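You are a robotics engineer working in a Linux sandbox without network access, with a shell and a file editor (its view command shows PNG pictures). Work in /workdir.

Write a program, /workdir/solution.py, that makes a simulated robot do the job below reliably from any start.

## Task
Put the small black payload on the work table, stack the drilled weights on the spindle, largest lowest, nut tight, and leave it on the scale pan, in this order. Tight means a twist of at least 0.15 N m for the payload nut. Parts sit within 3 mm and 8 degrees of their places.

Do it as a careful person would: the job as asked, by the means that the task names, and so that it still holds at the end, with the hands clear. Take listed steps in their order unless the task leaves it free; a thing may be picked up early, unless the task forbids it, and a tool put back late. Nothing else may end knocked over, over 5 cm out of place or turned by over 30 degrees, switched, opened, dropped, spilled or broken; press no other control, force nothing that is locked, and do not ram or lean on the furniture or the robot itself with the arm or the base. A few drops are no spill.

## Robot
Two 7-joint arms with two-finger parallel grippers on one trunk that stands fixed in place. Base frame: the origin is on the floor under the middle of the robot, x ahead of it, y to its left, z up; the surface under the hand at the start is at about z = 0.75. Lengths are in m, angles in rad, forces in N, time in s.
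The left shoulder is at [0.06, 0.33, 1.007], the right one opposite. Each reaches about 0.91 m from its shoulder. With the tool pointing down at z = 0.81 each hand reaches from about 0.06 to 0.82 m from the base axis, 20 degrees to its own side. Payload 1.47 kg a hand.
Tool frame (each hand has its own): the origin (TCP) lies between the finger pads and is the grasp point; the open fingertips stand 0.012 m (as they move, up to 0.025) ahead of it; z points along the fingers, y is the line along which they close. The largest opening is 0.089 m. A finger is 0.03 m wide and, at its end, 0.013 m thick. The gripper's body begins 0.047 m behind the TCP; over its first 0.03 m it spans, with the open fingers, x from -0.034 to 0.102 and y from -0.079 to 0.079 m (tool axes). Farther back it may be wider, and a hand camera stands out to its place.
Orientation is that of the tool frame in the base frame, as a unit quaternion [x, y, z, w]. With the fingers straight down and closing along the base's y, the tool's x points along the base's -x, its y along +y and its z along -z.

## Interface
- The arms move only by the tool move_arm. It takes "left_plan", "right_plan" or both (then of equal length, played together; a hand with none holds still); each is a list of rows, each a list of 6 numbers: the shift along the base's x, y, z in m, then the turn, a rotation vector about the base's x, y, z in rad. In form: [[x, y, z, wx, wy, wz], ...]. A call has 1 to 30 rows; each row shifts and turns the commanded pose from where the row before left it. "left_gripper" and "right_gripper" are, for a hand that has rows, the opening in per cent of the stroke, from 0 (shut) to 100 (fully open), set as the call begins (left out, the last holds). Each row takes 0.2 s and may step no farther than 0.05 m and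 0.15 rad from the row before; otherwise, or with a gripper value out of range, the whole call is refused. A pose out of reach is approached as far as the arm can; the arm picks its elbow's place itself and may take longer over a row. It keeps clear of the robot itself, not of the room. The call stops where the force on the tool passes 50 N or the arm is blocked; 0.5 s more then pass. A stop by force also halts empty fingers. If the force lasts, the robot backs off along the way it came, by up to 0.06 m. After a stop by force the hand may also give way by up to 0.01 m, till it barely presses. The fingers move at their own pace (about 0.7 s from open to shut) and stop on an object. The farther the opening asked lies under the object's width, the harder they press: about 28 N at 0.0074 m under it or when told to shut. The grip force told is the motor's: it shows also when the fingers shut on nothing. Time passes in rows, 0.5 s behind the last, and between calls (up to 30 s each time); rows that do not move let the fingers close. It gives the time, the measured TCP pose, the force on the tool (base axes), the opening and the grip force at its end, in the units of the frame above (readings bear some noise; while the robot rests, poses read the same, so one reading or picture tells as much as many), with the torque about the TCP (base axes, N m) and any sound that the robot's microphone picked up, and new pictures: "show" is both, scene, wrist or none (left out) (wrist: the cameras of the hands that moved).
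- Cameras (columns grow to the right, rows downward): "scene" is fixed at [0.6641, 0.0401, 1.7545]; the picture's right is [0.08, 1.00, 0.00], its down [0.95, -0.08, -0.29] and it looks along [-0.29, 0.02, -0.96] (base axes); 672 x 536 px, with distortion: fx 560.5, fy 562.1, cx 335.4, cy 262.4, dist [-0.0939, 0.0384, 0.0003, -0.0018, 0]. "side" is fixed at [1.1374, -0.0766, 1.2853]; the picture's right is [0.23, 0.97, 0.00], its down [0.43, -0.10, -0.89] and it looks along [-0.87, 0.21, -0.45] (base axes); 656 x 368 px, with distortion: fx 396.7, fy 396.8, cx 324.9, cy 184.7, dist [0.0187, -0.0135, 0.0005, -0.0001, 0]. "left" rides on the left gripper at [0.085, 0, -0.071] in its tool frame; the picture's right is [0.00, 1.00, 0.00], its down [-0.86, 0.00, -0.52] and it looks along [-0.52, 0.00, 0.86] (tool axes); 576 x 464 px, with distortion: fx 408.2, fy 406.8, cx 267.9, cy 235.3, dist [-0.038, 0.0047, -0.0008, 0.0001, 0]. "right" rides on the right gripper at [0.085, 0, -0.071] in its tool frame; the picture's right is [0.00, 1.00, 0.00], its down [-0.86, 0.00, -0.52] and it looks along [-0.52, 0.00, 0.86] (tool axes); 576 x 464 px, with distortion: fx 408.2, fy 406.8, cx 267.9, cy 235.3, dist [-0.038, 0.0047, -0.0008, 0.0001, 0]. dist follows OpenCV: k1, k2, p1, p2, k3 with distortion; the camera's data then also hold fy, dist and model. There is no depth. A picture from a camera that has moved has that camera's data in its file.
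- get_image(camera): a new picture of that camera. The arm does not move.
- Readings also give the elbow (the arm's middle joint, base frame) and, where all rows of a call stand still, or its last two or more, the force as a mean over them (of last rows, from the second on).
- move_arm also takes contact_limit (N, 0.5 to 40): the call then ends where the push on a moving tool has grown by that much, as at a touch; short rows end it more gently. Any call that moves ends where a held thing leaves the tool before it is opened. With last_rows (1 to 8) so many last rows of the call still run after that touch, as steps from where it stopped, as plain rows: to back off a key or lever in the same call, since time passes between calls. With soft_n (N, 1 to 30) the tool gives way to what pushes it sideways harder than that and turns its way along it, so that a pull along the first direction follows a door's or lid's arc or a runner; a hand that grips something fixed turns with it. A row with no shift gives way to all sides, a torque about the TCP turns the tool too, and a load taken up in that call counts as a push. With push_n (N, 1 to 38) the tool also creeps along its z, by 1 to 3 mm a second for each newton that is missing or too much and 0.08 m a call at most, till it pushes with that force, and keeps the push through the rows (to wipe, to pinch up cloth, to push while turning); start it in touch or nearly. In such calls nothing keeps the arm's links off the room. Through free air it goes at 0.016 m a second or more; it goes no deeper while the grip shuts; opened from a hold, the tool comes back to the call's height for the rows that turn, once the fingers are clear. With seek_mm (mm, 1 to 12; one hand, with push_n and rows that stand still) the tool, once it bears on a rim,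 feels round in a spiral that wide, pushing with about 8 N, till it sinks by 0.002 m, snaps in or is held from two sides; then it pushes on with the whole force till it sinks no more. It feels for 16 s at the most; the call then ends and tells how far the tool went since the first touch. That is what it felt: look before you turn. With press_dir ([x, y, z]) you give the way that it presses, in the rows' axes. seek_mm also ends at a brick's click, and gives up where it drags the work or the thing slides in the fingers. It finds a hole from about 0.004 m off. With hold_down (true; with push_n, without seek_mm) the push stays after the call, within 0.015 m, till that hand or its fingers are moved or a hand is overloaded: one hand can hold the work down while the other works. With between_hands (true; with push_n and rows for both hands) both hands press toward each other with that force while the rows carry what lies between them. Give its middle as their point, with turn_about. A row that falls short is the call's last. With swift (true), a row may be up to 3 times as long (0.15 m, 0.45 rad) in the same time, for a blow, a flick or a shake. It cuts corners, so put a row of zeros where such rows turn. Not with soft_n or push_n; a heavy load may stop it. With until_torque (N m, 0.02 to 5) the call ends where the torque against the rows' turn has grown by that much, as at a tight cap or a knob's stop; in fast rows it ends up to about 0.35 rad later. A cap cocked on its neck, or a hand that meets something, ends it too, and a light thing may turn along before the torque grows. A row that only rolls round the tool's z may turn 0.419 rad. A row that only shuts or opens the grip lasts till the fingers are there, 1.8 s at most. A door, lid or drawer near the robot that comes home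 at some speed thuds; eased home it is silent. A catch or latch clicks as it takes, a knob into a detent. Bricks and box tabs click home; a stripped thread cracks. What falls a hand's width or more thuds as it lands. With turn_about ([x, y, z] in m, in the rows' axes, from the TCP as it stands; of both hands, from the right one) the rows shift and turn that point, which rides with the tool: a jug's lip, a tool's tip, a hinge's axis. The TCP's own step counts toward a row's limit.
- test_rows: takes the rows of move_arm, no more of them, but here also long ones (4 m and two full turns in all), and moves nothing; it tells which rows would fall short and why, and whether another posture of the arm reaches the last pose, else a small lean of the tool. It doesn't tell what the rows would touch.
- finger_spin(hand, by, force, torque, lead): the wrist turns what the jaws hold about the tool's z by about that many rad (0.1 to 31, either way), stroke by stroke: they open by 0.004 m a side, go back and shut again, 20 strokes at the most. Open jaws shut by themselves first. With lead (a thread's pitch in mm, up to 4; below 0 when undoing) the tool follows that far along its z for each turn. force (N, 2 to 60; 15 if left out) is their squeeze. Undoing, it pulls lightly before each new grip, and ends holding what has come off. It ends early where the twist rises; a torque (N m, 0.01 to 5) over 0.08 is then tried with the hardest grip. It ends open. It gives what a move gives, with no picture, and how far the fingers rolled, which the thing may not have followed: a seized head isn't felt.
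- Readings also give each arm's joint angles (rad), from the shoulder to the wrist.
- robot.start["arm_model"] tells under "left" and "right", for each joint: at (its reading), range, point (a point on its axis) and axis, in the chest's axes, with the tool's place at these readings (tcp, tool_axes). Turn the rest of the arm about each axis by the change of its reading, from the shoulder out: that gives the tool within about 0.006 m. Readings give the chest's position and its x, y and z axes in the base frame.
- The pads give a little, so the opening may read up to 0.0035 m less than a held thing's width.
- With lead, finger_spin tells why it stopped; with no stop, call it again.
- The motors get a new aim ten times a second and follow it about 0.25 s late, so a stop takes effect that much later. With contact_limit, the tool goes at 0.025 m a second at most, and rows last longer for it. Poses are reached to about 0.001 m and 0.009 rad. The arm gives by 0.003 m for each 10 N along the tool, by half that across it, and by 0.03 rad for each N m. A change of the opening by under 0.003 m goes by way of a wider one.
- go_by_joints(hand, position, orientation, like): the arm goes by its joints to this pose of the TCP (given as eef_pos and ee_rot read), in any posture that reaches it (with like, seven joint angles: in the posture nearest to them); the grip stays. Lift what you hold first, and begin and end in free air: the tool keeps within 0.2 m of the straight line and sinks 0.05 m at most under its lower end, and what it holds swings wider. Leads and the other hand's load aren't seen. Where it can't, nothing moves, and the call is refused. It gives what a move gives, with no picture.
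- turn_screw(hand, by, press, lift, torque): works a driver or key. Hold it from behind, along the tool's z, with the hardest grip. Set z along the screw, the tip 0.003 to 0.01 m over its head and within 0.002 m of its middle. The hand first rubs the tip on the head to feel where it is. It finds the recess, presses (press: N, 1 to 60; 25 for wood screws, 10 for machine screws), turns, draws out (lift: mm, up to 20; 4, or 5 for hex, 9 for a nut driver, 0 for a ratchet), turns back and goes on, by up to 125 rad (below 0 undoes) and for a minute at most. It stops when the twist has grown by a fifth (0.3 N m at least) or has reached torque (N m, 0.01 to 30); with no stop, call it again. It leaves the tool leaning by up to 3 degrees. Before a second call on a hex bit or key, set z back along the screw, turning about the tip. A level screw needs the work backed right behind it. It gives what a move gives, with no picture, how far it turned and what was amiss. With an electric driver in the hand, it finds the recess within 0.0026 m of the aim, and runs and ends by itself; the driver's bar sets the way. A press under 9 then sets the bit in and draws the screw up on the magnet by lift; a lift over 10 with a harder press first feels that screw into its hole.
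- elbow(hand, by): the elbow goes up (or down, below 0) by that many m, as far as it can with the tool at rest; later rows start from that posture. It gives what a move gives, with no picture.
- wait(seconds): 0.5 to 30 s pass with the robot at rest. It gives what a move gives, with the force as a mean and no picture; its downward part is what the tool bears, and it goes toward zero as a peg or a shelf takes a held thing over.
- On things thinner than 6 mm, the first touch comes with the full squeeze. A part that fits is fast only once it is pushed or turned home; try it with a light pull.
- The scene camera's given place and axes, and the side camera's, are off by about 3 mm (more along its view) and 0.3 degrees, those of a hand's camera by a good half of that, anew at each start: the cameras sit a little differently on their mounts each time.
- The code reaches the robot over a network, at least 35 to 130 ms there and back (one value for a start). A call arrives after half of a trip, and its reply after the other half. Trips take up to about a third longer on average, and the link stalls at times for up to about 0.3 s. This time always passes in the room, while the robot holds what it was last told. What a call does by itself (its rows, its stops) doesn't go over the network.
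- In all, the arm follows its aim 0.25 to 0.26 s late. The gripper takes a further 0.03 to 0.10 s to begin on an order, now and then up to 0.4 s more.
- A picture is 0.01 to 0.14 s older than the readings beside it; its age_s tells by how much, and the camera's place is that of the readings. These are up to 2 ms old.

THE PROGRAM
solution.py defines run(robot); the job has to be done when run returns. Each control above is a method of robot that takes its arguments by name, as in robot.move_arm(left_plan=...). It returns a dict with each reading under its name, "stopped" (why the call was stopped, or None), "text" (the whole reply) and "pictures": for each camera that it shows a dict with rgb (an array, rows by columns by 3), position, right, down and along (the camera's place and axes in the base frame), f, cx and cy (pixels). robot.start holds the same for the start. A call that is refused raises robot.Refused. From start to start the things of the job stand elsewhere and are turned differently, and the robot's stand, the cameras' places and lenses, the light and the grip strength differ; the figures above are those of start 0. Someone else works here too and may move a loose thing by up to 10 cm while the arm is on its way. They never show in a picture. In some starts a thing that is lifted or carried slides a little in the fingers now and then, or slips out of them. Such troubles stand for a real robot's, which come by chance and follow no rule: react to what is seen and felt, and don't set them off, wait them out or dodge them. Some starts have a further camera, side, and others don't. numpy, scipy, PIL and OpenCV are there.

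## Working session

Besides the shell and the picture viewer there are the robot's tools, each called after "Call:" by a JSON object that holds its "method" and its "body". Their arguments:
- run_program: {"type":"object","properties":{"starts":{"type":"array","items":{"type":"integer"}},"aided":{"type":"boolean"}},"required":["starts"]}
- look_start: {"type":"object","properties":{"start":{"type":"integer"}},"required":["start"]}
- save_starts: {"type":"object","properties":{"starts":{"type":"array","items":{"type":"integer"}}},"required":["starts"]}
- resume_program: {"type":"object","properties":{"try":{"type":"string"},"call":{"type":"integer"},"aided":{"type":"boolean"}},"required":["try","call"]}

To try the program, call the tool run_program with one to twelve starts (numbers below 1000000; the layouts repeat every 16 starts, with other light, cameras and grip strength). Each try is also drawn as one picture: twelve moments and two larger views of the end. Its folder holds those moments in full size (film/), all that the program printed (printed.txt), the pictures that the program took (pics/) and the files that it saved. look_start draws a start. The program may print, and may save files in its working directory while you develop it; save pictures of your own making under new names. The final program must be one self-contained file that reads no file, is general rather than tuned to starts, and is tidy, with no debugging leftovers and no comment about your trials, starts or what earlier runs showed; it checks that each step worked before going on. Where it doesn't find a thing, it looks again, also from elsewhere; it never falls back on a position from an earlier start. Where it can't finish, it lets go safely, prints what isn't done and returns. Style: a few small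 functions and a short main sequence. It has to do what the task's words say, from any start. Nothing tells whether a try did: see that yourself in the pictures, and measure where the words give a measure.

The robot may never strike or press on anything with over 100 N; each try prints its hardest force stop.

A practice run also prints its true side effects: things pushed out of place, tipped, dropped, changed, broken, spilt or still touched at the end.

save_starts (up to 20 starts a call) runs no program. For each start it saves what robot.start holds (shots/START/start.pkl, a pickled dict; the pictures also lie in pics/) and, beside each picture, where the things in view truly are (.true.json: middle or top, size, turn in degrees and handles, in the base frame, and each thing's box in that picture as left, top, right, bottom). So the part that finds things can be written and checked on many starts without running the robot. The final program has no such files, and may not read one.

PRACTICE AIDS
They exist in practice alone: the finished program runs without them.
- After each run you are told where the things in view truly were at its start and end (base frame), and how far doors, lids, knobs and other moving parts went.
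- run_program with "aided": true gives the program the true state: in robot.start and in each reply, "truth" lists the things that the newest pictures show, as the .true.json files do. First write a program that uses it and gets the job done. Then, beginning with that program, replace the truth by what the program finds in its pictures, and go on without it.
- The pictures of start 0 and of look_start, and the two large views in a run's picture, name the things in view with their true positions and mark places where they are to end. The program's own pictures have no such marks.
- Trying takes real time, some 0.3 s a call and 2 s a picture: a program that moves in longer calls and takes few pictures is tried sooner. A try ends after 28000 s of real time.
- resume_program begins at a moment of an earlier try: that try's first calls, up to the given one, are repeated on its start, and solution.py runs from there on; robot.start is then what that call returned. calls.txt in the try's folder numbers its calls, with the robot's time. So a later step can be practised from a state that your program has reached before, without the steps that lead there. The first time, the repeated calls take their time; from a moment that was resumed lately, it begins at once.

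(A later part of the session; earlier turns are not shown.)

```bash
cd /workdir && ls && cat build.sh && cat src/head.py src/vision.py
```

```text
base.py
build.sh
clean.py
data.py
exp1.py
kin.py
mont.py
pics
runs
shots
solution.py
src
start0
t_arm.py
t_col.py
t_cov.py
t_find.py
t_fit.py
t_map.py
t_taper.py
t_taper2.py
truth.py
viz
#!/bin/sh
# ./build.sh [dev]
cd /workdir; cat src/head.py src/vision.py src/arm.py src/job.py > clean.py
if [ "$1" = dev ]; then cat clean.py src/dev.py > solution.py; else cp clean.py solution.py; fi
python3 -c "import ast;ast.parse(open('solution.py').read())" && wc -l clean.py
"""Takes the payload off the scale, stacks the drilled weights on the spindle, tightens the nut
and leaves the stack on the scale pan."""
from collections import namedtuple
from functools import partial

import cv2
import numpy as np
from scipy import ndimage
from scipy.optimize import least_squares
from scipy.spatial.transform import Rotation

Pose = namedtuple("Pose", "position yaw tilt")
Sighting = namedtuple("Sighting", "foot yaw score misfit")
Hold = namedtuple("Hold", "part offset tilt")
# The outline has `radius` (half the width across flats) `height` up and `low_radius` `low` up.
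# The hole's mouth lies `recess` under the top. The fingertips grip `grip_height` over the foot.
Part = namedtuple("Part", "name colour hexagon radius height low_radius low recess grip_width grip_height")

LARGE = Part("large weight", "iron", True, 0.023, 0.021, 0.0202, 0.001, 0.0015, 0.046, 0.003)
MEDIUM = Part("medium weight", "iron", True, 0.017, 0.017, 0.015, 0.001, 0.0012, 0.034, 0.003)
SMALL = Part("small weight", "iron", True, 0.0136, 0.013, 0.012, 0.001, 0.001, 0.0272, 0.003)
NUT = Part("nut", "brass", False, 0.0127, 0.014, 0.0127, 0.0045, 0.0003, 0.0258, 0.003)
SPINDLE = Part("spindle", "steel", False, 0.022, 0.009, 0.022, 0.009, 0, 0.006, 0.045)
PAYLOAD = LARGE._replace(name="payload")
STACK = LARGE._replace(name="stack")
BIG_WEIGHT = LARGE._replace(name="weight on the pan", radius=0.056, height=0.044, low_radius=0.05)

TABLE, PAN, CLUTTER_TOP, HOVER = 0.75, 0.857, 0.795, 0.94
ROD_RADIUS, ROD_TIP, HOLE_RADIUS = 0.003, 0.82, 0.0036
SCREW_RADIUS, SCREW_HEIGHT = 0.005, 0.038
SEATS = {LARGE: 0.759, MEDIUM: 0.780, SMALL: 0.797, NUT: 0.810}
SCALE_SIZE = np.array([0.233, 0.289])
AREA = (0.16, 0.92), (-0.3, 0.62)
FULL_OPENING, ELBOW_BULGE = 0.0889, 0.11
UP = np.array([0.0, 0.0, 1.0])

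PARKS = {"left": Pose(np.array([0.64, 0.12, 1.25]), 2.8, 0.8),
         "right": Pose(np.array([0.35, -0.45, 1.2]), 2.75, 0.3)}
LOOKOUTS = {"right": [Pose(np.array([0.30, 0.02, 1.04]), -np.pi / 2, 0.7),
                      Pose(np.array([0.50, -0.06, 1.04]), np.pi, 0.54)],
            "left": [Pose(np.array([0.68, 0.05, 1.04]), np.pi, 0.54),
                     Pose(np.array([0.60, 0.20, 1.08]), np.pi, 0.25)]}
MEETING = np.array([0.45, 0.0, 0.915])


def unit(angle):
    return np.stack([np.cos(angle), np.sin(angle), np.zeros_like(angle)], -1)


def apart(a, b):
    return np.linalg.norm((a - b)[..., :2], axis=-1)


def plane(xs, ys, z):
    return np.stack(np.broadcast_arrays(xs[:, None], ys[None, :], z), -1)


class View:
    """A picture with its camera, and its colours measured against the table's wood."""

    def __init__(self, picture, mount_error=np.zeros(6)):
        self.lens = picture
        self.correct(mount_error)
        rgb = cv2.GaussianBlur(picture["rgb"].astype(np.float32), (0, 0), 0.7) + 6
        light = rgb.mean(2)
        red, yellow = np.log(rgb[..., 0] / rgb[..., 1]), np.log(rgb[..., 1] / rgb[..., 2])
        woody = (red > 0.12) & (red < 0.55) & (yellow > 0.2) & (yellow < 0.75) & (light > 70)
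        red0, yellow0, light0 = [np.median(c[woody]) if woody.any() else usual
                                 for c, usual in ((red, 0.3), (yellow, 0.4), (light, 150))]
        shade = light / np.float32(light0)
        red, yellow = red - np.float32(red0), yellow - np.float32(yellow0)
        self.layers = {
            "light": shade,
            "bright": np.log(shade),
            "dark": -np.log(shade),
            "iron": 1 - np.minimum(shade / 0.8, 1),
            "brass": np.clip((yellow - red) / 0.6, 0, 1),
            "steel": np.clip(-(red + yellow) / np.float32(red0 + yellow0), 0, 1) * np.minimum(shade / 0.4, 1),
            "wood": np.float32((abs(red) < 0.18) & (abs(yellow) < 0.16) & (shade > 0.68)),
        }

    def correct(self, mount_error):
        axes = np.array([self.lens[k] for k in ("right", "down", "along")]).T
        self.eye = self.lens["position"] + axes @ mount_error[:3]
        self.axes = axes @ Rotation.from_rotvec(mount_error[3:]).as_matrix()
        return self

    def project(self, points):
        local = (points - self.eye) @ self.axes
        depth = np.maximum(local[..., 2], 1e-6)
        x, y = np.clip(local[..., 0] / depth, -1.2, 1.2), np.clip(local[..., 1] / depth, -1.2, 1.2)
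        k1, k2, p1, p2, k3 = self.lens["dist"]
        r2 = x * x + y * y
        gain = 1 + r2 * (k1 + r2 * (k2 + r2 * k3))
        u = x * gain + 2 * p1 * x * y + p2 * (r2 + 2 * x * x)
        v = y * gain + 2 * p2 * x * y + p1 * (r2 + 2 * y * y)
        return self.lens["f"] * u + self.lens["cx"], self.lens["fy"] * v + self.lens["cy"]

    def sample(self, layer, points):
        u, v = self.project(points)
        return ndimage.map_coordinates(self.layers[layer], [v, u], order=1)

    def pixel_size(self, point):
        return np.linalg.norm(point - self.eye) / self.lens["f"]


def outline(view, part, foot, yaw):
    """Points of a standing part's silhouette, and their outward directions."""
    if part.hexagon:
        out = unit(np.repeat(yaw + np.radians(np.arange(30, 390, 60)), 12))
        shape = out + np.tile(np.linspace(-0.45, 0.45, 12), 6)[:, None] * np.cross(UP, out)
    else:
        shape = out = unit(np.radians(np.arange(0, 360, 5.0)))
    top = foot + part.radius * shape + part.height * UP
    low = foot + part.low_radius * shape + part.low * UP
    side_shows = (np.cross(np.cross(UP, out), top - low) * (view.eye - top)).sum(1) > 0
    return np.where(side_shows[:, None], low, top), out


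def edge_offsets(view, layer, points, out, reach):
    """How far outward of each point the layer falls most steeply, and by how much."""
    step = view.pixel_size(points[0]) / 2
    offsets = np.arange(-int(reach / step) - 3, int(reach / step) + 4) * step
    profile = view.sample(layer, points[:, None] + offsets[:, None] * out[:, None])
    fall = profile[:, :-4] - profile[:, 4:]
    best, rows = fall[:, 1:-1].argmax(1) + 1, np.arange(len(fall))
    before, peak, after = (fall[rows, best + k] for k in (-1, 0, 1))
    vertex = np.clip((before - after) / np.minimum(before - 2 * peak + after, -1e-9) / 2, -1, 1)
    return offsets[best + 2] + vertex * step, peak


def fit_edges(view, layer, model, foot, yaw, reach, faint):
    """Move a model onto the picture's edges. Gives the pose, the share that fits, and the misfit in size."""
    foot, size = np.array(foot, float), view.pixel_size(foot)
    for span in (reach, reach / 2, reach / 4, 0):
        points, out = model(foot, yaw)
        found, strength = edge_offsets(view, layer, points, out, max(span, 2.5 * size))
        design = np.c_[out[:, :2], np.cross(points - foot, out)[:, 2], np.ones(len(out))]
        trust = weight = np.clip(strength / faint - 1, 0, 1)
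        for slack in np.geomspace(max(span, 2 * size), size, 5):
            normal = design.T @ (design * weight[:, None]) + np.diag([0.1, 0.1, 1e-5, 3])
            change = np.linalg.solve(normal, design.T @ (found * weight))
            weight = trust * np.exp(-((found - design @ change) / slack) ** 2)
        foot[:2] += change[:2]
        yaw += change[2]
    return Sighting(foot, yaw, weight.mean(), change[3])


def ring(radius, height, foot, yaw):
    out = unit(np.radians(np.arange(0, 360, 10.0)))
    return foot + radius * out + height * UP, out


def ring_light(view, foot, radius, height):
    return view.sample("light", ring(radius, height, foot, 0)[0])


def patches(view, layer, radius, level, height):
    """Feet of the things that show a round patch of that layer, the likeliest first."""
    points = plane(np.arange(*AREA[0], 0.002), np.arange(*AREA[1], 0.002), level + height)
    cells = np.arange(-int(900 * radius), int(900 * radius) + 1) * 0.002 / radius
    r = np.hypot(cells[:, None], cells[None, :])
    inner, outer = r < 0.9, (r > 1.3) & (r < 1.8)
    response = cv2.filter2D(view.sample(layer, points), -1, inner / inner.sum() - outer / outer.sum())
    steep = apart(points, view.eye) < view.eye[2] - level
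    peaks = (response > 0.15) & (response == ndimage.maximum_filter(response, 11)) & steep
    return points[peaks][np.argsort(-response[peaks])][:12] - height * UP


def fit_outline(view, part, foot, reach):
    fits = [fit_edges(view, part.colour, partial(outline, view, part), foot, yaw, reach, 0.08)
            for yaw in np.radians([0, 20, 40] if part.hexagon else [0])]
    return max(fits, key=lambda seen: seen.score)


def find_payload(view, level):
    """The payload shows as a bright screw head in the middle of a black hexagon."""
    for foot in patches(view, "bright", SCREW_RADIUS, level, SCREW_HEIGHT):
        head = fit_edges(view, "bright", partial(ring, SCREW_RADIUS, SCREW_HEIGHT), foot, 0, 0.003, 0.1)
        inside, *around = (ring_light(view, head.foot, r, SCREW_HEIGHT) for r in (0.003, 0.009, 0.012, 0.015))
        if head.score > 0.6 and abs(head.misfit) < 0.001 and np.median(inside) > 1.5 * np.percentile(around, 95):
            body = fit_outline(view, PAYLOAD, head.foot, 0.003)
            if body.score > 0.2:
                yield head._replace(yaw=body.yaw, score=(head.score + body.score) / 2)


def find_part(view, part, level):
    """Weights and nut are told by outline, size and hole, the spindle by its bare grey disc."""
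    for foot in patches(view, part.colour, part.radius, level, 0.7 * part.height):
        seen = fit_outline(view, part, foot, max(0.006, part.radius / 4))
        middle, around = (np.median(ring_light(view, seen.foot, r, part.height - 0.001)) for r in (0.0015, 0.0065))
        if part is BIG_WEIGHT:
            likely = seen.score > 0.25 and abs(seen.misfit) < 0.004
        else:
            marked = around > 0.36 if part is SPINDLE else part is STACK or middle < 0.8 * around
            likely = marked and seen.score > (0.45 if part is STACK else 0.6) and abs(seen.misfit) < 0.0012
        if likely:
            yield seen


def find(views, part, level=TABLE, allowed=lambda foot: True):
    """The best sighting of the part, standing at that level, or None. Sharp views count for more."""
    found = [(seen.score - 100 * view.pixel_size(seen.foot), seen) for view in views
             for seen in (find_payload(view, level) if part is PAYLOAD else find_part(view, part, level))
             if allowed(seen.foot)]
    return max(found, key=lambda pair: pair[0])[1] if found else None


def fit_hole(view, part, foot, reach):
    hole = partial(ring, HOLE_RADIUS, part.height - part.recess)
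    seen = fit_edges(view, "dark", hole, foot, 0, reach, 0.04)
    return seen.foot if seen.score > 0.5 and abs(seen.misfit) < 0.0007 else None


def rod_outline(view, lowest, foot, yaw):
    """The sides and the far end of the rod, where it stands out of the stack."""
    away = np.arctan2(*(foot - view.eye)[1::-1])
    out = unit(away + np.radians(np.r_[[-90.0] * 10, np.linspace(-60, 60, 12), [90] * 10]))
    sides = np.linspace(lowest + 0.005, ROD_TIP - 0.002, 10)
    heights = np.r_[sides, [ROD_TIP - 0.0007] * 12, sides] - foot[2]
    return foot + ROD_RADIUS * out + heights[:, None] * UP, out


def find_rod(view, seat, near):
    """Where the rod stands, with the stack as high as `seat`, or None."""
    def close(foot):
        return apart(foot, near) < 0.12

    if seat == SEATS[LARGE]:
        seen = find([view], SPINDLE, TABLE, close)
        return seen and seen.foot
    stack = find([view], STACK, SEATS[LARGE], close)
    rod = stack and fit_edges(view, "light", partial(rod_outline, view, seat), stack.foot, 0, 0.0025, 0.05)
    return np.r_[rod.foot[:2], TABLE] if rod and rod.score > 0.5 and abs(rod.misfit) < 0.0008 else None


class Table:
    """The table from above: where it ends, and how high the scale and the clutter stand on it."""

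    STEP = 0.004

    def __init__(self, views, payload, parts):
        self.points = plane(np.arange(*AREA[0], self.STEP), np.arange(*AREA[1], self.STEP), TABLE)
        wood = np.any([ndimage.binary_opening(view.sample("wood", self.points) > 0.9, np.ones((4, 4)))
                       for view in views], 0)
        rim = cv2.convexHull(cv2.findNonZero(np.uint8(wood)))
        top = cv2.fillConvexPoly(np.zeros(wood.shape, np.uint8), rim, 1) > 0
        self.inside = -self.distance(np.pad(top[1:-1, 1:-1], 1))
        self.left_edge = self.points[top][:, 1].max()
        self.scale = self.scale_outline(wood, payload)
        clutter = top & ~wood & (self.distance(self.scale) > 0.05)
        for part, seen in parts.items():
            clutter &= ~self.near(seen.foot, part.radius + 0.015)
        big = find(views, BIG_WEIGHT, PAN, self.on_scale)
        self.levels = [(CLUTTER_TOP, self.distance(ndimage.binary_opening(clutter, np.ones((4, 4))))),
                       (PAN, self.distance(self.scale)),
                       (PAN + BIG_WEIGHT.height, self.distance(self.near(big.foot, 0.065) if big else self.scale))]

    def scale_outline(self, wood, payload):
        """The rectangle of the scale's size, under the payload, that hides the table best."""
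        def within(points, yaw, margin):
            sides = unit(yaw + np.array([0, np.pi / 2]))
            return (abs(points @ sides.T) < SCALE_SIZE / 2 + margin).all(-1)

        cells = np.arange(-55, 56) * self.STEP
        fits = []
        for yaw in np.radians(np.arange(-90, 90, 2.0)):
            inner, outer = (within(plane(cells, cells, 0), yaw, margin) for margin in (0, 0.015))
            match = cv2.filter2D(np.float32(wood), -1, np.float32(outer) - 3 * inner, borderType=0)
            match[~within(self.points - payload, yaw, -0.02)] = -np.inf
            fits.append((match.max(), yaw, match.argmax()))
        _, yaw, middle = max(fits)
        return within(self.points - self.points.reshape(-1, 3)[middle], yaw, 0.002)

    def distance(self, mask):
        return (ndimage.distance_transform_edt(~mask) - ndimage.distance_transform_edt(mask)) * self.STEP

    def cell(self, points):
        index = np.round((points - self.points[0, 0])[..., :2] / self.STEP).astype(int)
        return tuple(np.clip(index[..., k], 0, self.points.shape[k] - 1) for k in (0, 1))

    def near(self, point, radius):
        return apart(self.points, point) < radius

    def on_scale(self, point):
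        return self.scale[self.cell(point)]
```

```bash
cd /workdir && cat src/arm.py src/dev.py
```

```text
class Trouble(Exception):
    """A step did not work."""


def orientation(pose):
    """Tool down, turned by yaw, and leaning by tilt about the line along which it closes."""
    return Rotation.from_euler("ZY", [pose.yaw, np.pi + pose.tilt]).as_matrix()


def at_height(pose, z):
    return pose._replace(position=np.r_[pose.position[:2], z])


def fingertip(width):
    """How far ahead of the TCP the fingertips stand at this opening."""
    return np.sqrt(0.055 ** 2 - (width / 2 - 0.009) ** 2) - 0.03


def grip_pose(part, foot, yaw, tilt):
    tips = foot + (part.grip_height + 0.015 * abs(np.sin(tilt))) * UP
    return Pose(tips - orientation(Pose(tips, yaw, tilt))[:, 2] * fingertip(part.grip_width), yaw, tilt)


def hand_outline(width):
    """Points round the fingers, the body and the camera, in the tool's axes."""
    fingers = [(x, width / 2 + thick, z) for x in (-0.015, 0, 0.015)
               for thick, z in ((0, fingertip(width)), (0.013, fingertip(width)), (0.02, 0), (0.03, -0.025))]
    rim = [(-0.034, 0), (-0.034, 0.055), (-0.02, 0.076), (0.02, 0.076), (0.102, 0.045), (0.102, 0)]
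    body = [(x, y, z) for a, b in zip(rim, rim[1:]) for x, y in np.linspace(a, b, 5) for z in (-0.047, -0.09)]
    half = np.array(fingers + body)
    return np.r_[half, half * [1, -1, 1]]


class Arm:
    def __init__(self, robot, side):
        self.robot, self.side, self.sign = robot, side, 1 if side == "left" else -1
        self.model = {key: np.array(value) for key, value in robot.start["arm_model"][side].items()}
        self.chest = np.array(robot.start["chest position"])
        self.shoulder = self.chest + self.model["point"][0]
        self.wall = self.shoulder[1] + ELBOW_BULGE if side == "left" else np.inf
        self.mount_error, self.calibrated, self.parked, self.held = np.zeros(6), False, False, None
        self.read(robot.start)

    def read(self, reply):
        self.position = np.array(reply[self.side + "_eef_pos"])
        self.rotation = Rotation.from_quat(reply[self.side + "_ee_rot"]).as_matrix()
        self.width = reply[self.side + "_gripper_width"]
        self.yaw = np.arctan2(-self.rotation[0, 1], self.rotation[1, 1])
        return reply

    def call(self, control, **arguments):
        try:
            reply = self.read(getattr(self.robot, control)(**arguments))
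        except self.robot.Refused as refusal:
            raise Trouble(f"the {self.side} arm refused to move: {refusal}")
        if self.held and self.width < 0.7 * self.held.part.grip_width:
            name, self.held = self.held.part.name, None
            raise Trouble(f"the {name} slipped out of the fingers")
        return reply

    def held_foot(self):
        return self.position + self.rotation @ self.held.offset

    def bearing(self, point):
        return np.arctan2(point[1] - self.shoulder[1], point[0] - self.shoulder[0])

    def chain(self, joints):
        """Where the joints' axes and the tool are at these angles."""
        turn, shift, points, axes = np.eye(3), self.chest, [], []
        for point, axis, angle in zip(self.model["point"], self.model["axis"], joints - self.model["at"]):
            points.append(turn @ point + shift)
            axes.append(turn @ axis)
            turn = turn @ cv2.Rodrigues(axis * angle)[0]
            shift = points[-1] - turn @ point
        return np.array(points), np.array(axes), turn @ self.model["tcp"] + shift, turn @ self.model["tool_axes"].T

    def posture(self, pose):
        """Joint angles for the pose, with the elbow up and clear of the wall, or None."""
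        goal, bearing, free = orientation(pose), self.bearing(pose.position), [0, 1, 3, 4, 5, 6]
        roll = (pose.yaw - bearing) % (2 * np.pi) - np.pi
        joints = np.array([-self.sign * bearing, 0.2, 0, 1.6, 0, 1.35, self.sign * roll])
        for _ in range(20):
            points, axes, position, rotation = self.chain(joints)
            error = np.r_[pose.position - position, Rotation.from_matrix(goal @ rotation.T).as_rotvec()]
            if np.linalg.norm(error) < 1e-4:
                low, high = self.model["range"].T
                easy = (joints > low + 0.1).all() and (joints < high - 0.1).all() and joints[3] > 0.62
                return joints if easy and points[3, 1] + ELBOW_BULGE * abs(axes[3, 1]) < self.wall else None
            jacobian = np.c_[np.cross(axes, position - points), axes][free].T
            change = np.linalg.solve(jacobian.T @ jacobian + 1e-4 * np.eye(6), jacobian.T @ error)
            joints[free] += change / max(1, abs(change).max() / 0.5)
        return None

    def reaches(self, *poses):
        return all(self.posture(pose) is not None for pose in poses)

    def travel(self, pose):
        """Go through free air by the joints, which keeps the elbow in a known place."""
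        joints = self.posture(pose)
        if joints is None:
            raise Trouble(f"a place is out of the {self.side} arm's reach")
        self.parked = False
        reply = self.call("go_by_joints", hand=self.side, position=pose.position.tolist(), like=joints.tolist(),
                          orientation=Rotation.from_matrix(orientation(pose)).as_quat().tolist())
        if reply["stopped"] or np.linalg.norm(self.position - pose.position) > 0.01:
            raise Trouble(f"the {self.side} arm did not get there: {reply['stopped']}")

    def rows(self, rows, **options):
        return self.call("move_arm", **{self.side + "_plan": np.array(rows, float).tolist()}, **options)

    def move(self, position, rotation=None, step=0.03, **options):
        """Go in a straight line. Tells whether something stopped the hand."""
        shift = position - self.position
        turn = np.zeros(3) if rotation is None else Rotation.from_matrix(rotation @ self.rotation.T).as_rotvec()
        count = int(min(30, 1 + max(np.linalg.norm(shift) / step, np.linalg.norm(turn) / 0.14)))
        return bool(self.rows([np.r_[shift, turn] / count] * count, **options)["stopped"])

    def settle(self, position, rotation):
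        for _ in range(6):
            self.move(position, rotation)
            if apart(self.position, position) < 0.0003:
                break

    def feel_to(self, position, limit=5, step=0.005):
        """Go slowly, up to the first touch. Tells whether there was one."""
        return self.move(position, step=step, contact_limit=limit)

    def rise(self, z):
        if self.position[2] < z - 0.002:
            self.move(np.r_[self.position[:2], z])

    def spin(self, angle, **options):
        count = int(np.ceil(abs(angle) / 0.4))
        return self.rows([[0, 0, 0, 0, 0, angle / count]] * count, **options)

    def fingers(self, width):
        self.held = None
        self.rows([np.zeros(6)], **{self.side + "_gripper": min(100.0, 100 * width / FULL_OPENING)})

    def grips(self, width):
        """Shut the fingers. Tells whether they stopped on something of that width."""
        self.fingers(0)
        return abs(self.width - width) < 0.0025

    def look(self):
        return View(self.rows([np.zeros(6)], show="wrist")["pictures"][self.side], self.mount_error)

    def park(self):
        if not self.parked:
            self.rise(HOVER)
            self.travel(PARKS[self.side])
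            self.parked = True


# ---------------- dev harness ----------------
import pickle, time, traceback
_LOG = []; _TRUTH = {}; _TXT = []
_NAMES = {'large weight': 'large drilled weight', 'medium weight': 'medium drilled weight', 'small weight': 'small drilled weight', 'nut': 'payload nut', 'spindle': 'payload spindle', 'payload': 'small black payload'}
def _say(*a):
    _TXT.append(' '.join(str(x) for x in a))
class _Spy:
    def __init__(s, robot): s._r = robot; s.start = robot.start; s.Refused = robot.Refused; s.n = 0; s.t = 0
    def __getattr__(s, name):
        def f(**kw):
            s.n += 1
            try: r = getattr(s._r, name)(**kw)
            except s._r.Refused as e:
                _say('REFUSED', name, e); raise
            s.t = r.get('time', s.t)
            t = r.get('truth'); t = t.get('things', t) if isinstance(t, dict) else t
            if t and r.get('pictures'): _TRUTH.update({x['name']: x for x in t})
            keep = {k: v for k, v in r.items() if k not in ('pictures', 'truth')}
            _LOG.append(dict(n=s.n, name=name, kw=kw, r=keep, pics=r.get('pictures'), truth={x['name']: x for x in t or []} if r.get('pictures') else None))
            odd = [k for k in r if 'leant' in k or 'reach' in k or 'sound' in k or 'heard' in k]
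            if odd or (r.get('stopped') and 'contact_limit' not in kw): _say('  !', s.n, name, r.get('stopped'), [(k, r[k]) for k in odd])
            return r
        return f
def _wrap(name, show):
    g = globals(); f = g[name]
    def w(*a, **k):
        try: out = f(*a, **k)
        except Trouble as e:
            _say(f'{_SPY.n} t{_SPY.t:.0f} {name} TROUBLE {e}'); raise
        try: _say(f'{_SPY.n} t{_SPY.t:.0f} {name}', show(out, *a, **k))
        except Exception as e: _say(name, 'showfail', repr(e))
        return out
    g[name] = w
def _mm(v): return np.round(np.array(v) * 1000, 1).tolist()
def _err(part, foot):
    t = _TRUTH.get(_NAMES.get(part.name))
    return (_mm(foot[:2] - t['centre'][:2]), 'dz', _mm(foot[2] - t['foot_top_z'][0]), 'tilt', t['tilt']) if t else ''
def _note(kind, **k): _LOG.append(dict(name='note', kind=kind, n=_SPY.n, **k))
def _s_look(o, b):
    _note('table', table=dict(vars(b.table)), places={p.name: tuple(s) for p, s in b.places.items()})
    return {p.name[:3]: (s.foot[:2].round(3).tolist(), round(float(s.score), 2)) for p, s in b.places.items()}, 'edge', round(b.table.left_edge, 3)
def _s_approach(o, b, part):
    arm, p = o
    room = b.room(p.position + hand_outline(part.grip_width + .014) @ orientation(p).T, part).min()
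    return part.name, arm.side, p.position.round(3), 'yaw', round(np.degrees(p.yaw) % 360), 'tilt', round(np.degrees(p.tilt)), 'room', _mm(room), _err(part, b.places[part].foot)
def _s_pick(arm, b, part):
    _note('pick', part=part.name, side=arm.side, mount=arm.mount_error, foot=arm.held_foot())
    return part.name, 'w', arm.width, 'off', _mm(arm.held.offset), _err(part, arm.held_foot())
def _s_rod(foot, b, arm, pose):
    _note('rod', part=arm.held.part.name, side=arm.side, mount=arm.mount_error, foot=arm.held_foot(), rod=foot)
    return 'rod', foot[:2].round(4), _err(SPINDLE, foot), 'off', _mm(arm.held.offset), _err(arm.held.part, arm.held_foot())
_wrap('look_around', _s_look); _wrap('approach', _s_approach); _wrap('pick', _s_pick); _wrap('sight_rod', _s_rod)
_wrap('work_spot', lambda o, b: (o.round(3), 'from', b.places[SPINDLE].foot.round(3), _mm(working_room(b, np.array([o, b.places[SPINDLE].foot])))))
_wrap('set_down', lambda o, arm, level: o.round(3))
_wrap('calibrate', lambda o, b, arm, yaw: (arm.side, _mm(arm.mount_error), _err(SPINDLE, b.places[SPINDLE].foot)))
_wrap('enters', lambda o, arm, pose, rod: (o, 'z', arm.held_foot()[2].round(4), 'miss', _mm((arm.held_foot() - rod)[:2])))
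_wrap('slip_on', lambda o, b, part: part.name)
_wrap('grip_nut', lambda o, arm, foot: (arm.position.round(4), arm.width))
_wrap('wind_back', lambda o, arm: arm.position.round(4))
for _n in ('run_nut_down', 'tighten', 'leave_on_pan', 'recover'): _wrap(_n, lambda o, *a: '')
_run = run
def run(robot):
    global _SPY
    _SPY = _Spy(robot); t0 = time.process_time()
    try: _run(_SPY)
    except Exception: print(traceback.format_exc()[-900:])
    _say('cpu', round(time.process_time() - t0))
    open('trace.txt', 'w').write('\n'.join(_TXT).replace('np.float64', '').replace('array', '') + '\n')
    for e in _LOG:
        for p in (e.get('pics') or {}).values(): p['rgb'] = cv2.imencode('.png', p['rgb'])[1]
    pickle.dump(_LOG, open('log.pkl', 'wb'))
```

```bash
cd /workdir && cat src/job.py
```

```text
class Bench:
    """The two arms, and what is known of the things on the table."""

    def __init__(self, robot):
        self.robot = robot
        self.right, self.left = self.arms = Arm(robot, "right"), Arm(robot, "left")
        self.table, self.pan_spot, self.places = None, None, {}

    def use(self, arm):
        for other in self.arms:
            if other is not arm:
                other.park()
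        arm.rise(HOVER)
        return arm

    def survey(self, shift):
        views = []
        for arm in self.arms:
            for pose in LOOKOUTS[arm.side]:
                pose = pose._replace(position=pose.position + shift)
                if arm.reaches(pose):
                    self.use(arm).travel(pose)
                    views.append(arm.look())
        return views + [View(self.robot.get_image(camera="scene")["pictures"]["scene"])]

    def surveys(self):
        """More and more pictures, from new places each time."""
        views = []
        for shift in ([0, 0, 0], [0.05, 0.04, -0.04], [0.02, -0.06, -0.05]):
            views += self.survey(shift)
            yield views

    def spot(self, views, part):
        """Find the part on the table or on the pan, and note its place."""
        seen = (find(views, part, TABLE, lambda foot: not self.table.on_scale(foot))
                or find(views, part, PAN, self.table.on_scale))
        if seen:
            self.places[part] = seen
        return seen

    def locate(self, part):
        if part in self.places or any(self.spot(views, part) for views in self.surveys()):
            return self.places[part]
        raise Trouble(f"the {part.name} is nowhere to be seen")

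    def room(self, points, but=None):
        """How far, sideways, each point is from anything that stands as high as it."""
        things = [(top, distance[self.table.cell(points)]) for top, distance in self.table.levels]
        for part, seen in self.places.items():
            if part is not but:
                height = {SPINDLE: ROD_TIP - TABLE, PAYLOAD: SCREW_HEIGHT}.get(part, part.height)
                things.append((seen.foot[2] + height, apart(points, seen.foot) - 1.15 * part.radius))
        return np.min([np.where(points[..., 2] < top + 0.005, gap, 1) for top, gap in things], 0)

    def grips(self, part, foot, arms, yaws, tilts, but):
        """Arms and poses that hold the part at that place, the roomiest and most upright first."""
        hand, options = hand_outline(part.grip_width + 0.014), []
        for arm in arms:
            for pose in (grip_pose(part, foot, yaw, tilt) for yaw in yaws for tilt in tilts):
                room = self.room(pose.position + hand @ orientation(pose).T, but).min()
                effort = 0.03 * abs(pose.tilt) + 0.002 * arm.parked - 0.0005 * np.cos(pose.yaw - arm.yaw)
                options.append((min(room, 0.02) - effort, arm, pose))
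        options.sort(key=lambda option: -option[0])
        return ((arm, pose) for _, arm, pose in options if arm.reaches(pose, hover_over(pose)))

    def drop_poses(self, arm, foot, but=None):
        yaws = arm.yaw + np.radians(np.arange(0, 360, 20))
        return (pose for _, pose in self.grips(arm.held.part, foot, [arm], yaws, [arm.held.tilt], but))

    def carry(self, arm, goal, level):
        """Take the held part, its foot at that level, round the taller things to a place over the goal."""
        start = Pose(arm.position, arm.yaw, goal.tilt)
        z = level + arm.position[2] - arm.held_foot()[2]
        arm.rise(z)
        if apart(start.position, goal.position) > 0.08:
            vias = self.table.points[::4, ::4].reshape(-1, 3)
            share = np.linspace(0.2, 1, 12)[:, None, None]
            ways = np.concatenate([end + share * (vias - end) for end in (start.position, goal.position)])
            ways[..., 2] = level - 0.005
            room = np.minimum(self.room(ways, arm.held.part), self.table.inside[self.table.cell(ways)] + 0.02)
            detour = np.hypot(apart(vias, start.position), apart(vias, goal.position))
            best = vias[np.argsort(0.1 * detour - np.minimum(room.min(0), 0.06))[:40]]
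            poses = (Pose(np.r_[via[:2], z], yaw, goal.tilt) for via in best for yaw in (start.yaw, goal.yaw))
            arm.travel(first((pose for pose in poses if arm.reaches(pose)), "no way to carry it"))
        arm.travel(at_height(goal, z))


def first(options, complaint):
    for option in options:
        return option
    raise Trouble(complaint)


def hover_over(pose):
    return at_height(pose, max(HOVER, pose.position[2] + 0.09))


def approach(bench, part):
    """Bring an open hand over the part, looking again until the part stays where it was expected."""
    for _ in range(5):
        seen = bench.locate(part)
        yaws = seen.yaw + np.radians(np.arange(0, 360, 60 if part.hexagon else 20))
        arm, pose = first(bench.grips(part, seen.foot, bench.arms, yaws, TILTS, part), f"no way to grip the {part.name}")
        bench.use(arm).travel(hover_over(pose))
        arm.fingers(part.grip_width + 0.014)
        del bench.places[part]
        again = bench.spot([arm.look()], part)
        if again:
            turned = (again.yaw - seen.yaw + np.pi / 6) % (np.pi / 3) - np.pi / 6 if part.hexagon else 0
            if np.linalg.norm(again.foot - seen.foot) < 0.008 and abs(turned) < 0.15:
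                return arm, grip_pose(part, again.foot, pose.yaw + turned, pose.tilt)
    raise Trouble(f"the {part.name} is not where it was seen")


def pick(bench, part):
    """Grip the part, and note how it sits in the fingers."""
    arm, pose = approach(bench, part)
    foot = bench.places[part].foot
    arm.move(np.r_[pose.position[:2], arm.position[2]], orientation(pose))
    if arm.feel_to(pose.position):
        raise Trouble(f"the hand touched something on its way to the {part.name}")
    arm.move(pose.position, orientation(pose))
    if not arm.grips(part.grip_width):
        raise Trouble(f"the fingers missed the {part.name}")
    if part in SEATS:
        foot = fit_hole(arm.look(), part, foot, 0.005)
        if foot is None:
            raise Trouble(f"the {part.name} sits badly in the fingers")
    arm.held = Hold(part, arm.rotation.T @ (foot - arm.position), pose.tilt)
    del bench.places[part]
    return arm


def set_down(arm, level):
    """Lower the held part until it stands, and let go of it."""
    part = arm.held.part
    if not arm.feel_to(arm.position + (level - 0.006 - arm.held_foot()[2]) * UP, limit=6):
        raise Trouble(f"the {part.name} found nothing to stand on")
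    foot = np.r_[arm.held_foot()[:2], level]
    arm.fingers(part.grip_width + 0.014)
    arm.rise(max(HOVER, arm.position[2] + 0.09))
    return foot


def put_on_table(bench, arm, merit):
    """Put the held part on the place of the highest merit that the hand can get to."""
    part = arm.held.part
    feet = bench.table.points[::2, ::2].reshape(-1, 3)
    feet = feet[(abs(apart(feet, arm.shoulder) - 0.5) < 0.18 + 0.2 * abs(arm.held.tilt))]
    feet = feet[np.argsort(0.03 * apart(feet, arm.position) - merit(feet))][:150]
    pose = first((pose for foot in feet for pose in bench.drop_poses(arm, foot)), f"no place for the {part.name}")
    bench.carry(arm, pose, max(arm.held_foot()[2] + 0.03, CLUTTER_TOP + 0.01))
    foot = set_down(arm, TABLE)
    if not find([arm.look()], part, TABLE, lambda seen: apart(seen, foot) < 0.02):
        raise Trouble(f"the {part.name} does not stand where it was put")
    bench.places[part] = Sighting(foot, arm.yaw, 1, 0)


def free_room(bench, feet, but=None):
    return np.minimum(bench.room(feet, but), bench.table.inside[bench.table.cell(feet)])


def working_room(bench, feet):
    """The least margin that the spindle would have there, for both arms and a hand that turns over it."""
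    margins = [free_room(bench, feet, SPINDLE) - 0.045,
               bench.room(feet + (PAN - 0.01 - TABLE) * UP, PAYLOAD) - 0.06,
               bench.room(feet + (PAN + 0.03 - TABLE) * UP, PAYLOAD) - 0.105]
    return np.min(margins + [0.155 - abs(apart(feet, arm.shoulder) - 0.505) for arm in bench.arms], 0)


def calibrate(bench, arm, yaw):
    """Find how the hand's camera sits on its mount, from five views of the spindle's disc."""
    views, pixels, foot = [], [], bench.locate(SPINDLE).foot
    for turn, ahead, z in ((0, -0.03, 0.95), (0, -0.04, 0.875), (0, 0.06, 0.875), (2, 0.06, 0.875), (2, -0.04, 0.875)):
        pose = Pose(np.r_[(foot - ahead * unit(yaw + turn))[:2], z], yaw + turn, 0)
        arm.travel(pose)
        views.append(arm.look())
        seen = find(views[-1:], SPINDLE)
        if seen is None or apart(seen.foot, foot) > 0.012:
            bench.places.pop(SPINDLE)
            raise Trouble("the spindle is not where it was seen")
        pixels.append(views[-1].project(seen.foot + SPINDLE.height * UP))

    def misfit(unknowns):
        middle = np.r_[unknowns[6:], TABLE + SPINDLE.height]
        shown = [view.correct(unknowns[:6]).project(middle) for view in views]
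        return np.r_[np.ravel(np.subtract(shown, pixels)) / 0.25, unknowns[:3] / 0.002, unknowns[3:6] / 0.003]

    best = least_squares(misfit, np.r_[np.zeros(6), foot[:2]], x_scale=0.002)
    if abs(best.fun).max() > 5:
        raise Trouble("the views of the spindle do not agree")
    arm.mount_error, arm.calibrated = best.x[:6], True
    bench.places[SPINDLE] = seen._replace(foot=np.r_[best.x[6:], TABLE])


def sight_rod(bench, arm, pose):
    """Look at the rod and the held part's hole in one picture. Gives the rod's place."""
    part, rod = arm.held.part, bench.places[SPINDLE]
    height = ROD_TIP + 0.05 + arm.position[2] - arm.held_foot()[2]
    for back in (0.03, 0.045, 0.015):
        arm.move(np.r_[(rod.foot + back * unit(pose.yaw))[:2], height], orientation(pose))
        view = arm.look()
        foot, hole = find_rod(view, SEATS[part], rod.foot), fit_hole(view, part, arm.held_foot(), 0.004)
        if foot is not None:
            bench.places[SPINDLE] = rod = rod._replace(foot=foot)
            if hole is not None and apart(foot, arm.position) < 0.06:
                arm.held = arm.held._replace(offset=arm.rotation.T @ (hole - arm.position))
                return foot
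    raise Trouble(f"the rod and the {part.name}'s hole could not be made out")


def enters(arm, pose, rod):
    """Lower the held part over the rod's tip. Tells whether the rod went into the hole."""
    rotation = orientation(pose)
    over = np.r_[rod[:2], ROD_TIP + 0.004] - rotation @ arm.held.offset
    arm.move(over + 0.015 * UP, rotation)
    arm.feel_to(over)
    arm.settle(over, rotation)
    arm.feel_to(arm.position - 0.012 * UP, limit=3, step=0.002)
    return arm.held_foot()[2] < ROD_TIP - 0.0018


def slip_on(bench, part):
    """Pick the part up and let it down the rod."""
    arm = pick(bench, part)
    seat = np.r_[bench.places[SPINDLE].foot[:2], SEATS[part]]
    pose = first(bench.drop_poses(arm, seat, SPINDLE), "no way to reach the spindle")
    bench.carry(arm, pose, ROD_TIP + 0.03)
    for nudge in [np.zeros(3)] * 2 + list(0.0013 * unit(pose.yaw + np.pi * np.array([0, 1, 0.5, 1.5]))):
        if enters(arm, pose, sight_rod(bench, arm, pose) + nudge):
            break
        arm.rise(arm.position[2] + 0.02)
    else:
        raise Trouble(f"the {part.name} would not go on the rod")
    if part is not NUT:
        arm.feel_to(arm.position + (SEATS[part] - 0.003 - arm.held_foot()[2]) * UP)
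    bench.places[SPINDLE] = bench.places[SPINDLE]._replace(foot=np.r_[arm.held_foot()[:2], TABLE])
    arm.fingers(part.grip_width + 0.014)
    arm.rise(HOVER)


def grip_nut(arm, foot):
    """Grip the nut of the stack that stands at foot, with the wrist wound back as far as it goes."""
    pose = grip_pose(NUT, foot + (SEATS[NUT] - TABLE) * UP, arm.bearing(foot) + WOUND, 0)
    arm.settle(pose.position, orientation(pose))
    if not arm.grips(NUT.grip_width):
        raise Trouble("the fingers missed the nut")


def wind_back(arm):
    arm.fingers(NUT.grip_width + 0.016)
    arm.spin(WOUND - (arm.yaw - arm.bearing(arm.position)) % (2 * np.pi))


def lower_to_nut(bench, arm):
    foot = bench.places[SPINDLE].foot
    pose = grip_pose(NUT, foot + (SEATS[NUT] - TABLE) * UP, arm.bearing(foot) + WOUND, 0)
    bench.use(arm).travel(hover_over(pose))
    arm.fingers(NUT.grip_width + 0.016)
    if arm.feel_to(pose.position):
        raise Trouble("the hand touched something on its way to the nut")
    return foot


def look_around(bench):
    bench.right.park()
    start = View(bench.robot.start["pictures"]["scene"])
    for views in bench.surveys():
        payload = find(views, PAYLOAD, PAN)
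        found = {part: find(views, part) for part in (SPINDLE, *SEATS)}
        if payload and all(found.values()):
            break
    if not payload:
        raise Trouble("the payload is nowhere to be seen")
    bench.places = {part: seen for part, seen in found.items() if seen}
    bench.table = Table(views + [start], payload.foot, bench.places)
    bench.places[PAYLOAD], bench.pan_spot = payload, payload.foot
    bench.left.wall = max(bench.left.wall, bench.table.left_edge) + 0.005


def work_spot(bench):
    """The spindle's own place if there is room enough round it, else a better one."""
    foot = bench.locate(SPINDLE).foot
    feet = np.r_[[foot], bench.table.points.reshape(-1, 3)]
    merit = np.minimum(working_room(bench, feet), 0.02) - 0.03 * apart(feet, foot)
    return foot if merit[0] > min(-0.005, merit.max() - 0.008) else feet[merit.argmax()]


def clear_pan(bench):
    if bench.table.on_scale(bench.locate(PAYLOAD).foot):
        spot = work_spot(bench)
        arm = pick(bench, PAYLOAD)
        put_on_table(bench, arm, lambda feet: np.minimum(np.minimum(free_room(bench, feet), apart(feet, spot) - 0.04), 0.08))


def ready_spindle(bench):
    spot = work_spot(bench)
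    if apart(spot, bench.places[SPINDLE].foot) > 0:
        put_on_table(bench, pick(bench, SPINDLE), lambda feet: -apart(feet, spot))
    for arm in sorted(bench.arms, key=lambda arm: arm.parked):
        if not arm.calibrated:
            bench.use(arm).fingers(FULL_OPENING)
            calibrate(bench, arm, arm.bearing(bench.locate(SPINDLE).foot) + np.pi - 1)


def run_nut_down(bench):
    """Turn the nut stroke by stroke, pressing the spindle to the table so that it stays behind."""
    arm = bench.left
    foot = lower_to_nut(bench, arm)
    for _ in range(9):
        grip_nut(arm, foot)
        tight = arm.spin(-STROKE, push_n=10, until_torque=0.12)["stopped"]
        foot = np.r_[arm.position[:2], TABLE]
        wind_back(arm)
        if tight:
            break
    grip_nut(arm, foot)
    arm.held = Hold(NUT, arm.rotation.T @ (foot - arm.position), 0)


def twist(arm):
    return np.mean([arm.call("wait", seconds=0.5)[arm.side + "_wrist_torque"][2] for _ in range(3)])


def tighten(bench):
    """Lift the stack by the nut, hold the disc with the other hand, and turn the nut against it."""
    left, right = bench.left, bench.right
    bench.carry(left, Pose(MEETING, left.bearing(MEETING) + WOUND, 0), MEETING[2])
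    rest, foot = twist(left), left.held_foot()
    grip = Pose(foot + [0, -0.008, SPINDLE.height - 0.017], -np.pi / 2, np.pi / 2)
    ready = grip._replace(position=grip.position + [0, -0.07, 0])
    right.travel(ready._replace(position=ready.position + [0, -0.03, 0.08]))
    right.fingers(0.066)
    right.move(ready.position, orientation(grip))
    right.feel_to(grip.position)
    right.settle(grip.position, orientation(grip))
    if not right.grips(2 * SPINDLE.radius):
        raise Trouble("the other hand missed the disc")
    torques = [0]
    while len(torques) < 25 and torques[-1] < 0.25 and not (len(torques) > 2 and 0.18 < torques[-1] < torques[-3] + 0.02):
        left.spin(-0.06 if torques[-1] > 0.05 else -0.2)
        torques.append(twist(left) - rest)
    print("twist", np.round(torques, 2))
    right.fingers(0.066)
    right.move(ready.position)
    right.move(ready.position + [0, -0.03, 0.08])
    right.park()


def leave_on_pan(bench):
    arm = bench.left
    goal = Pose(bench.pan_spot, arm.bearing(bench.pan_spot) + (arm.yaw - arm.bearing(arm.position)), 0)
    bench.carry(arm, goal, MEETING[2])
    set_down(arm, PAN)
    arm.look()


TILTS = np.radians([0, 8, 16, 24, 32, -8, -16])
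WOUND, STROKE = np.radians(330), np.radians(275)


def recover(bench):
    for arm in bench.arms:
        if arm.held:
            put_on_table(bench, arm, lambda feet: np.minimum(free_room(bench, feet), 0.06))
        elif not arm.parked:
            arm.fingers(min(FULL_OPENING, arm.width + 0.014))
            arm.rise(HOVER)


def run(robot):
    bench = Bench(robot)
    steps = [("look over the table", look_around), ("put the payload on the table", clear_pan),
             ("make room round the spindle", ready_spindle)]
    steps += [(f"put the {part.name} on the spindle", partial(slip_on, part=part)) for part in SEATS]
    steps += [("run the nut down", run_nut_down), ("tighten the nut", tighten), ("leave the stack on the pan", leave_on_pan)]
    for name, step in steps:
        for attempt in range(4):
            try:
                step(bench)
                break
            except Trouble as trouble:
                print(f"Could not {name}: {trouble}.")
                recover(bench)
        else:
            print("Not done:", name)
            return
    bench.use(None) if False else [arm.park() for arm in bench.arms]
```

```bash
cd /workdir && ./build.sh dev
```

```text
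830 clean.py
```

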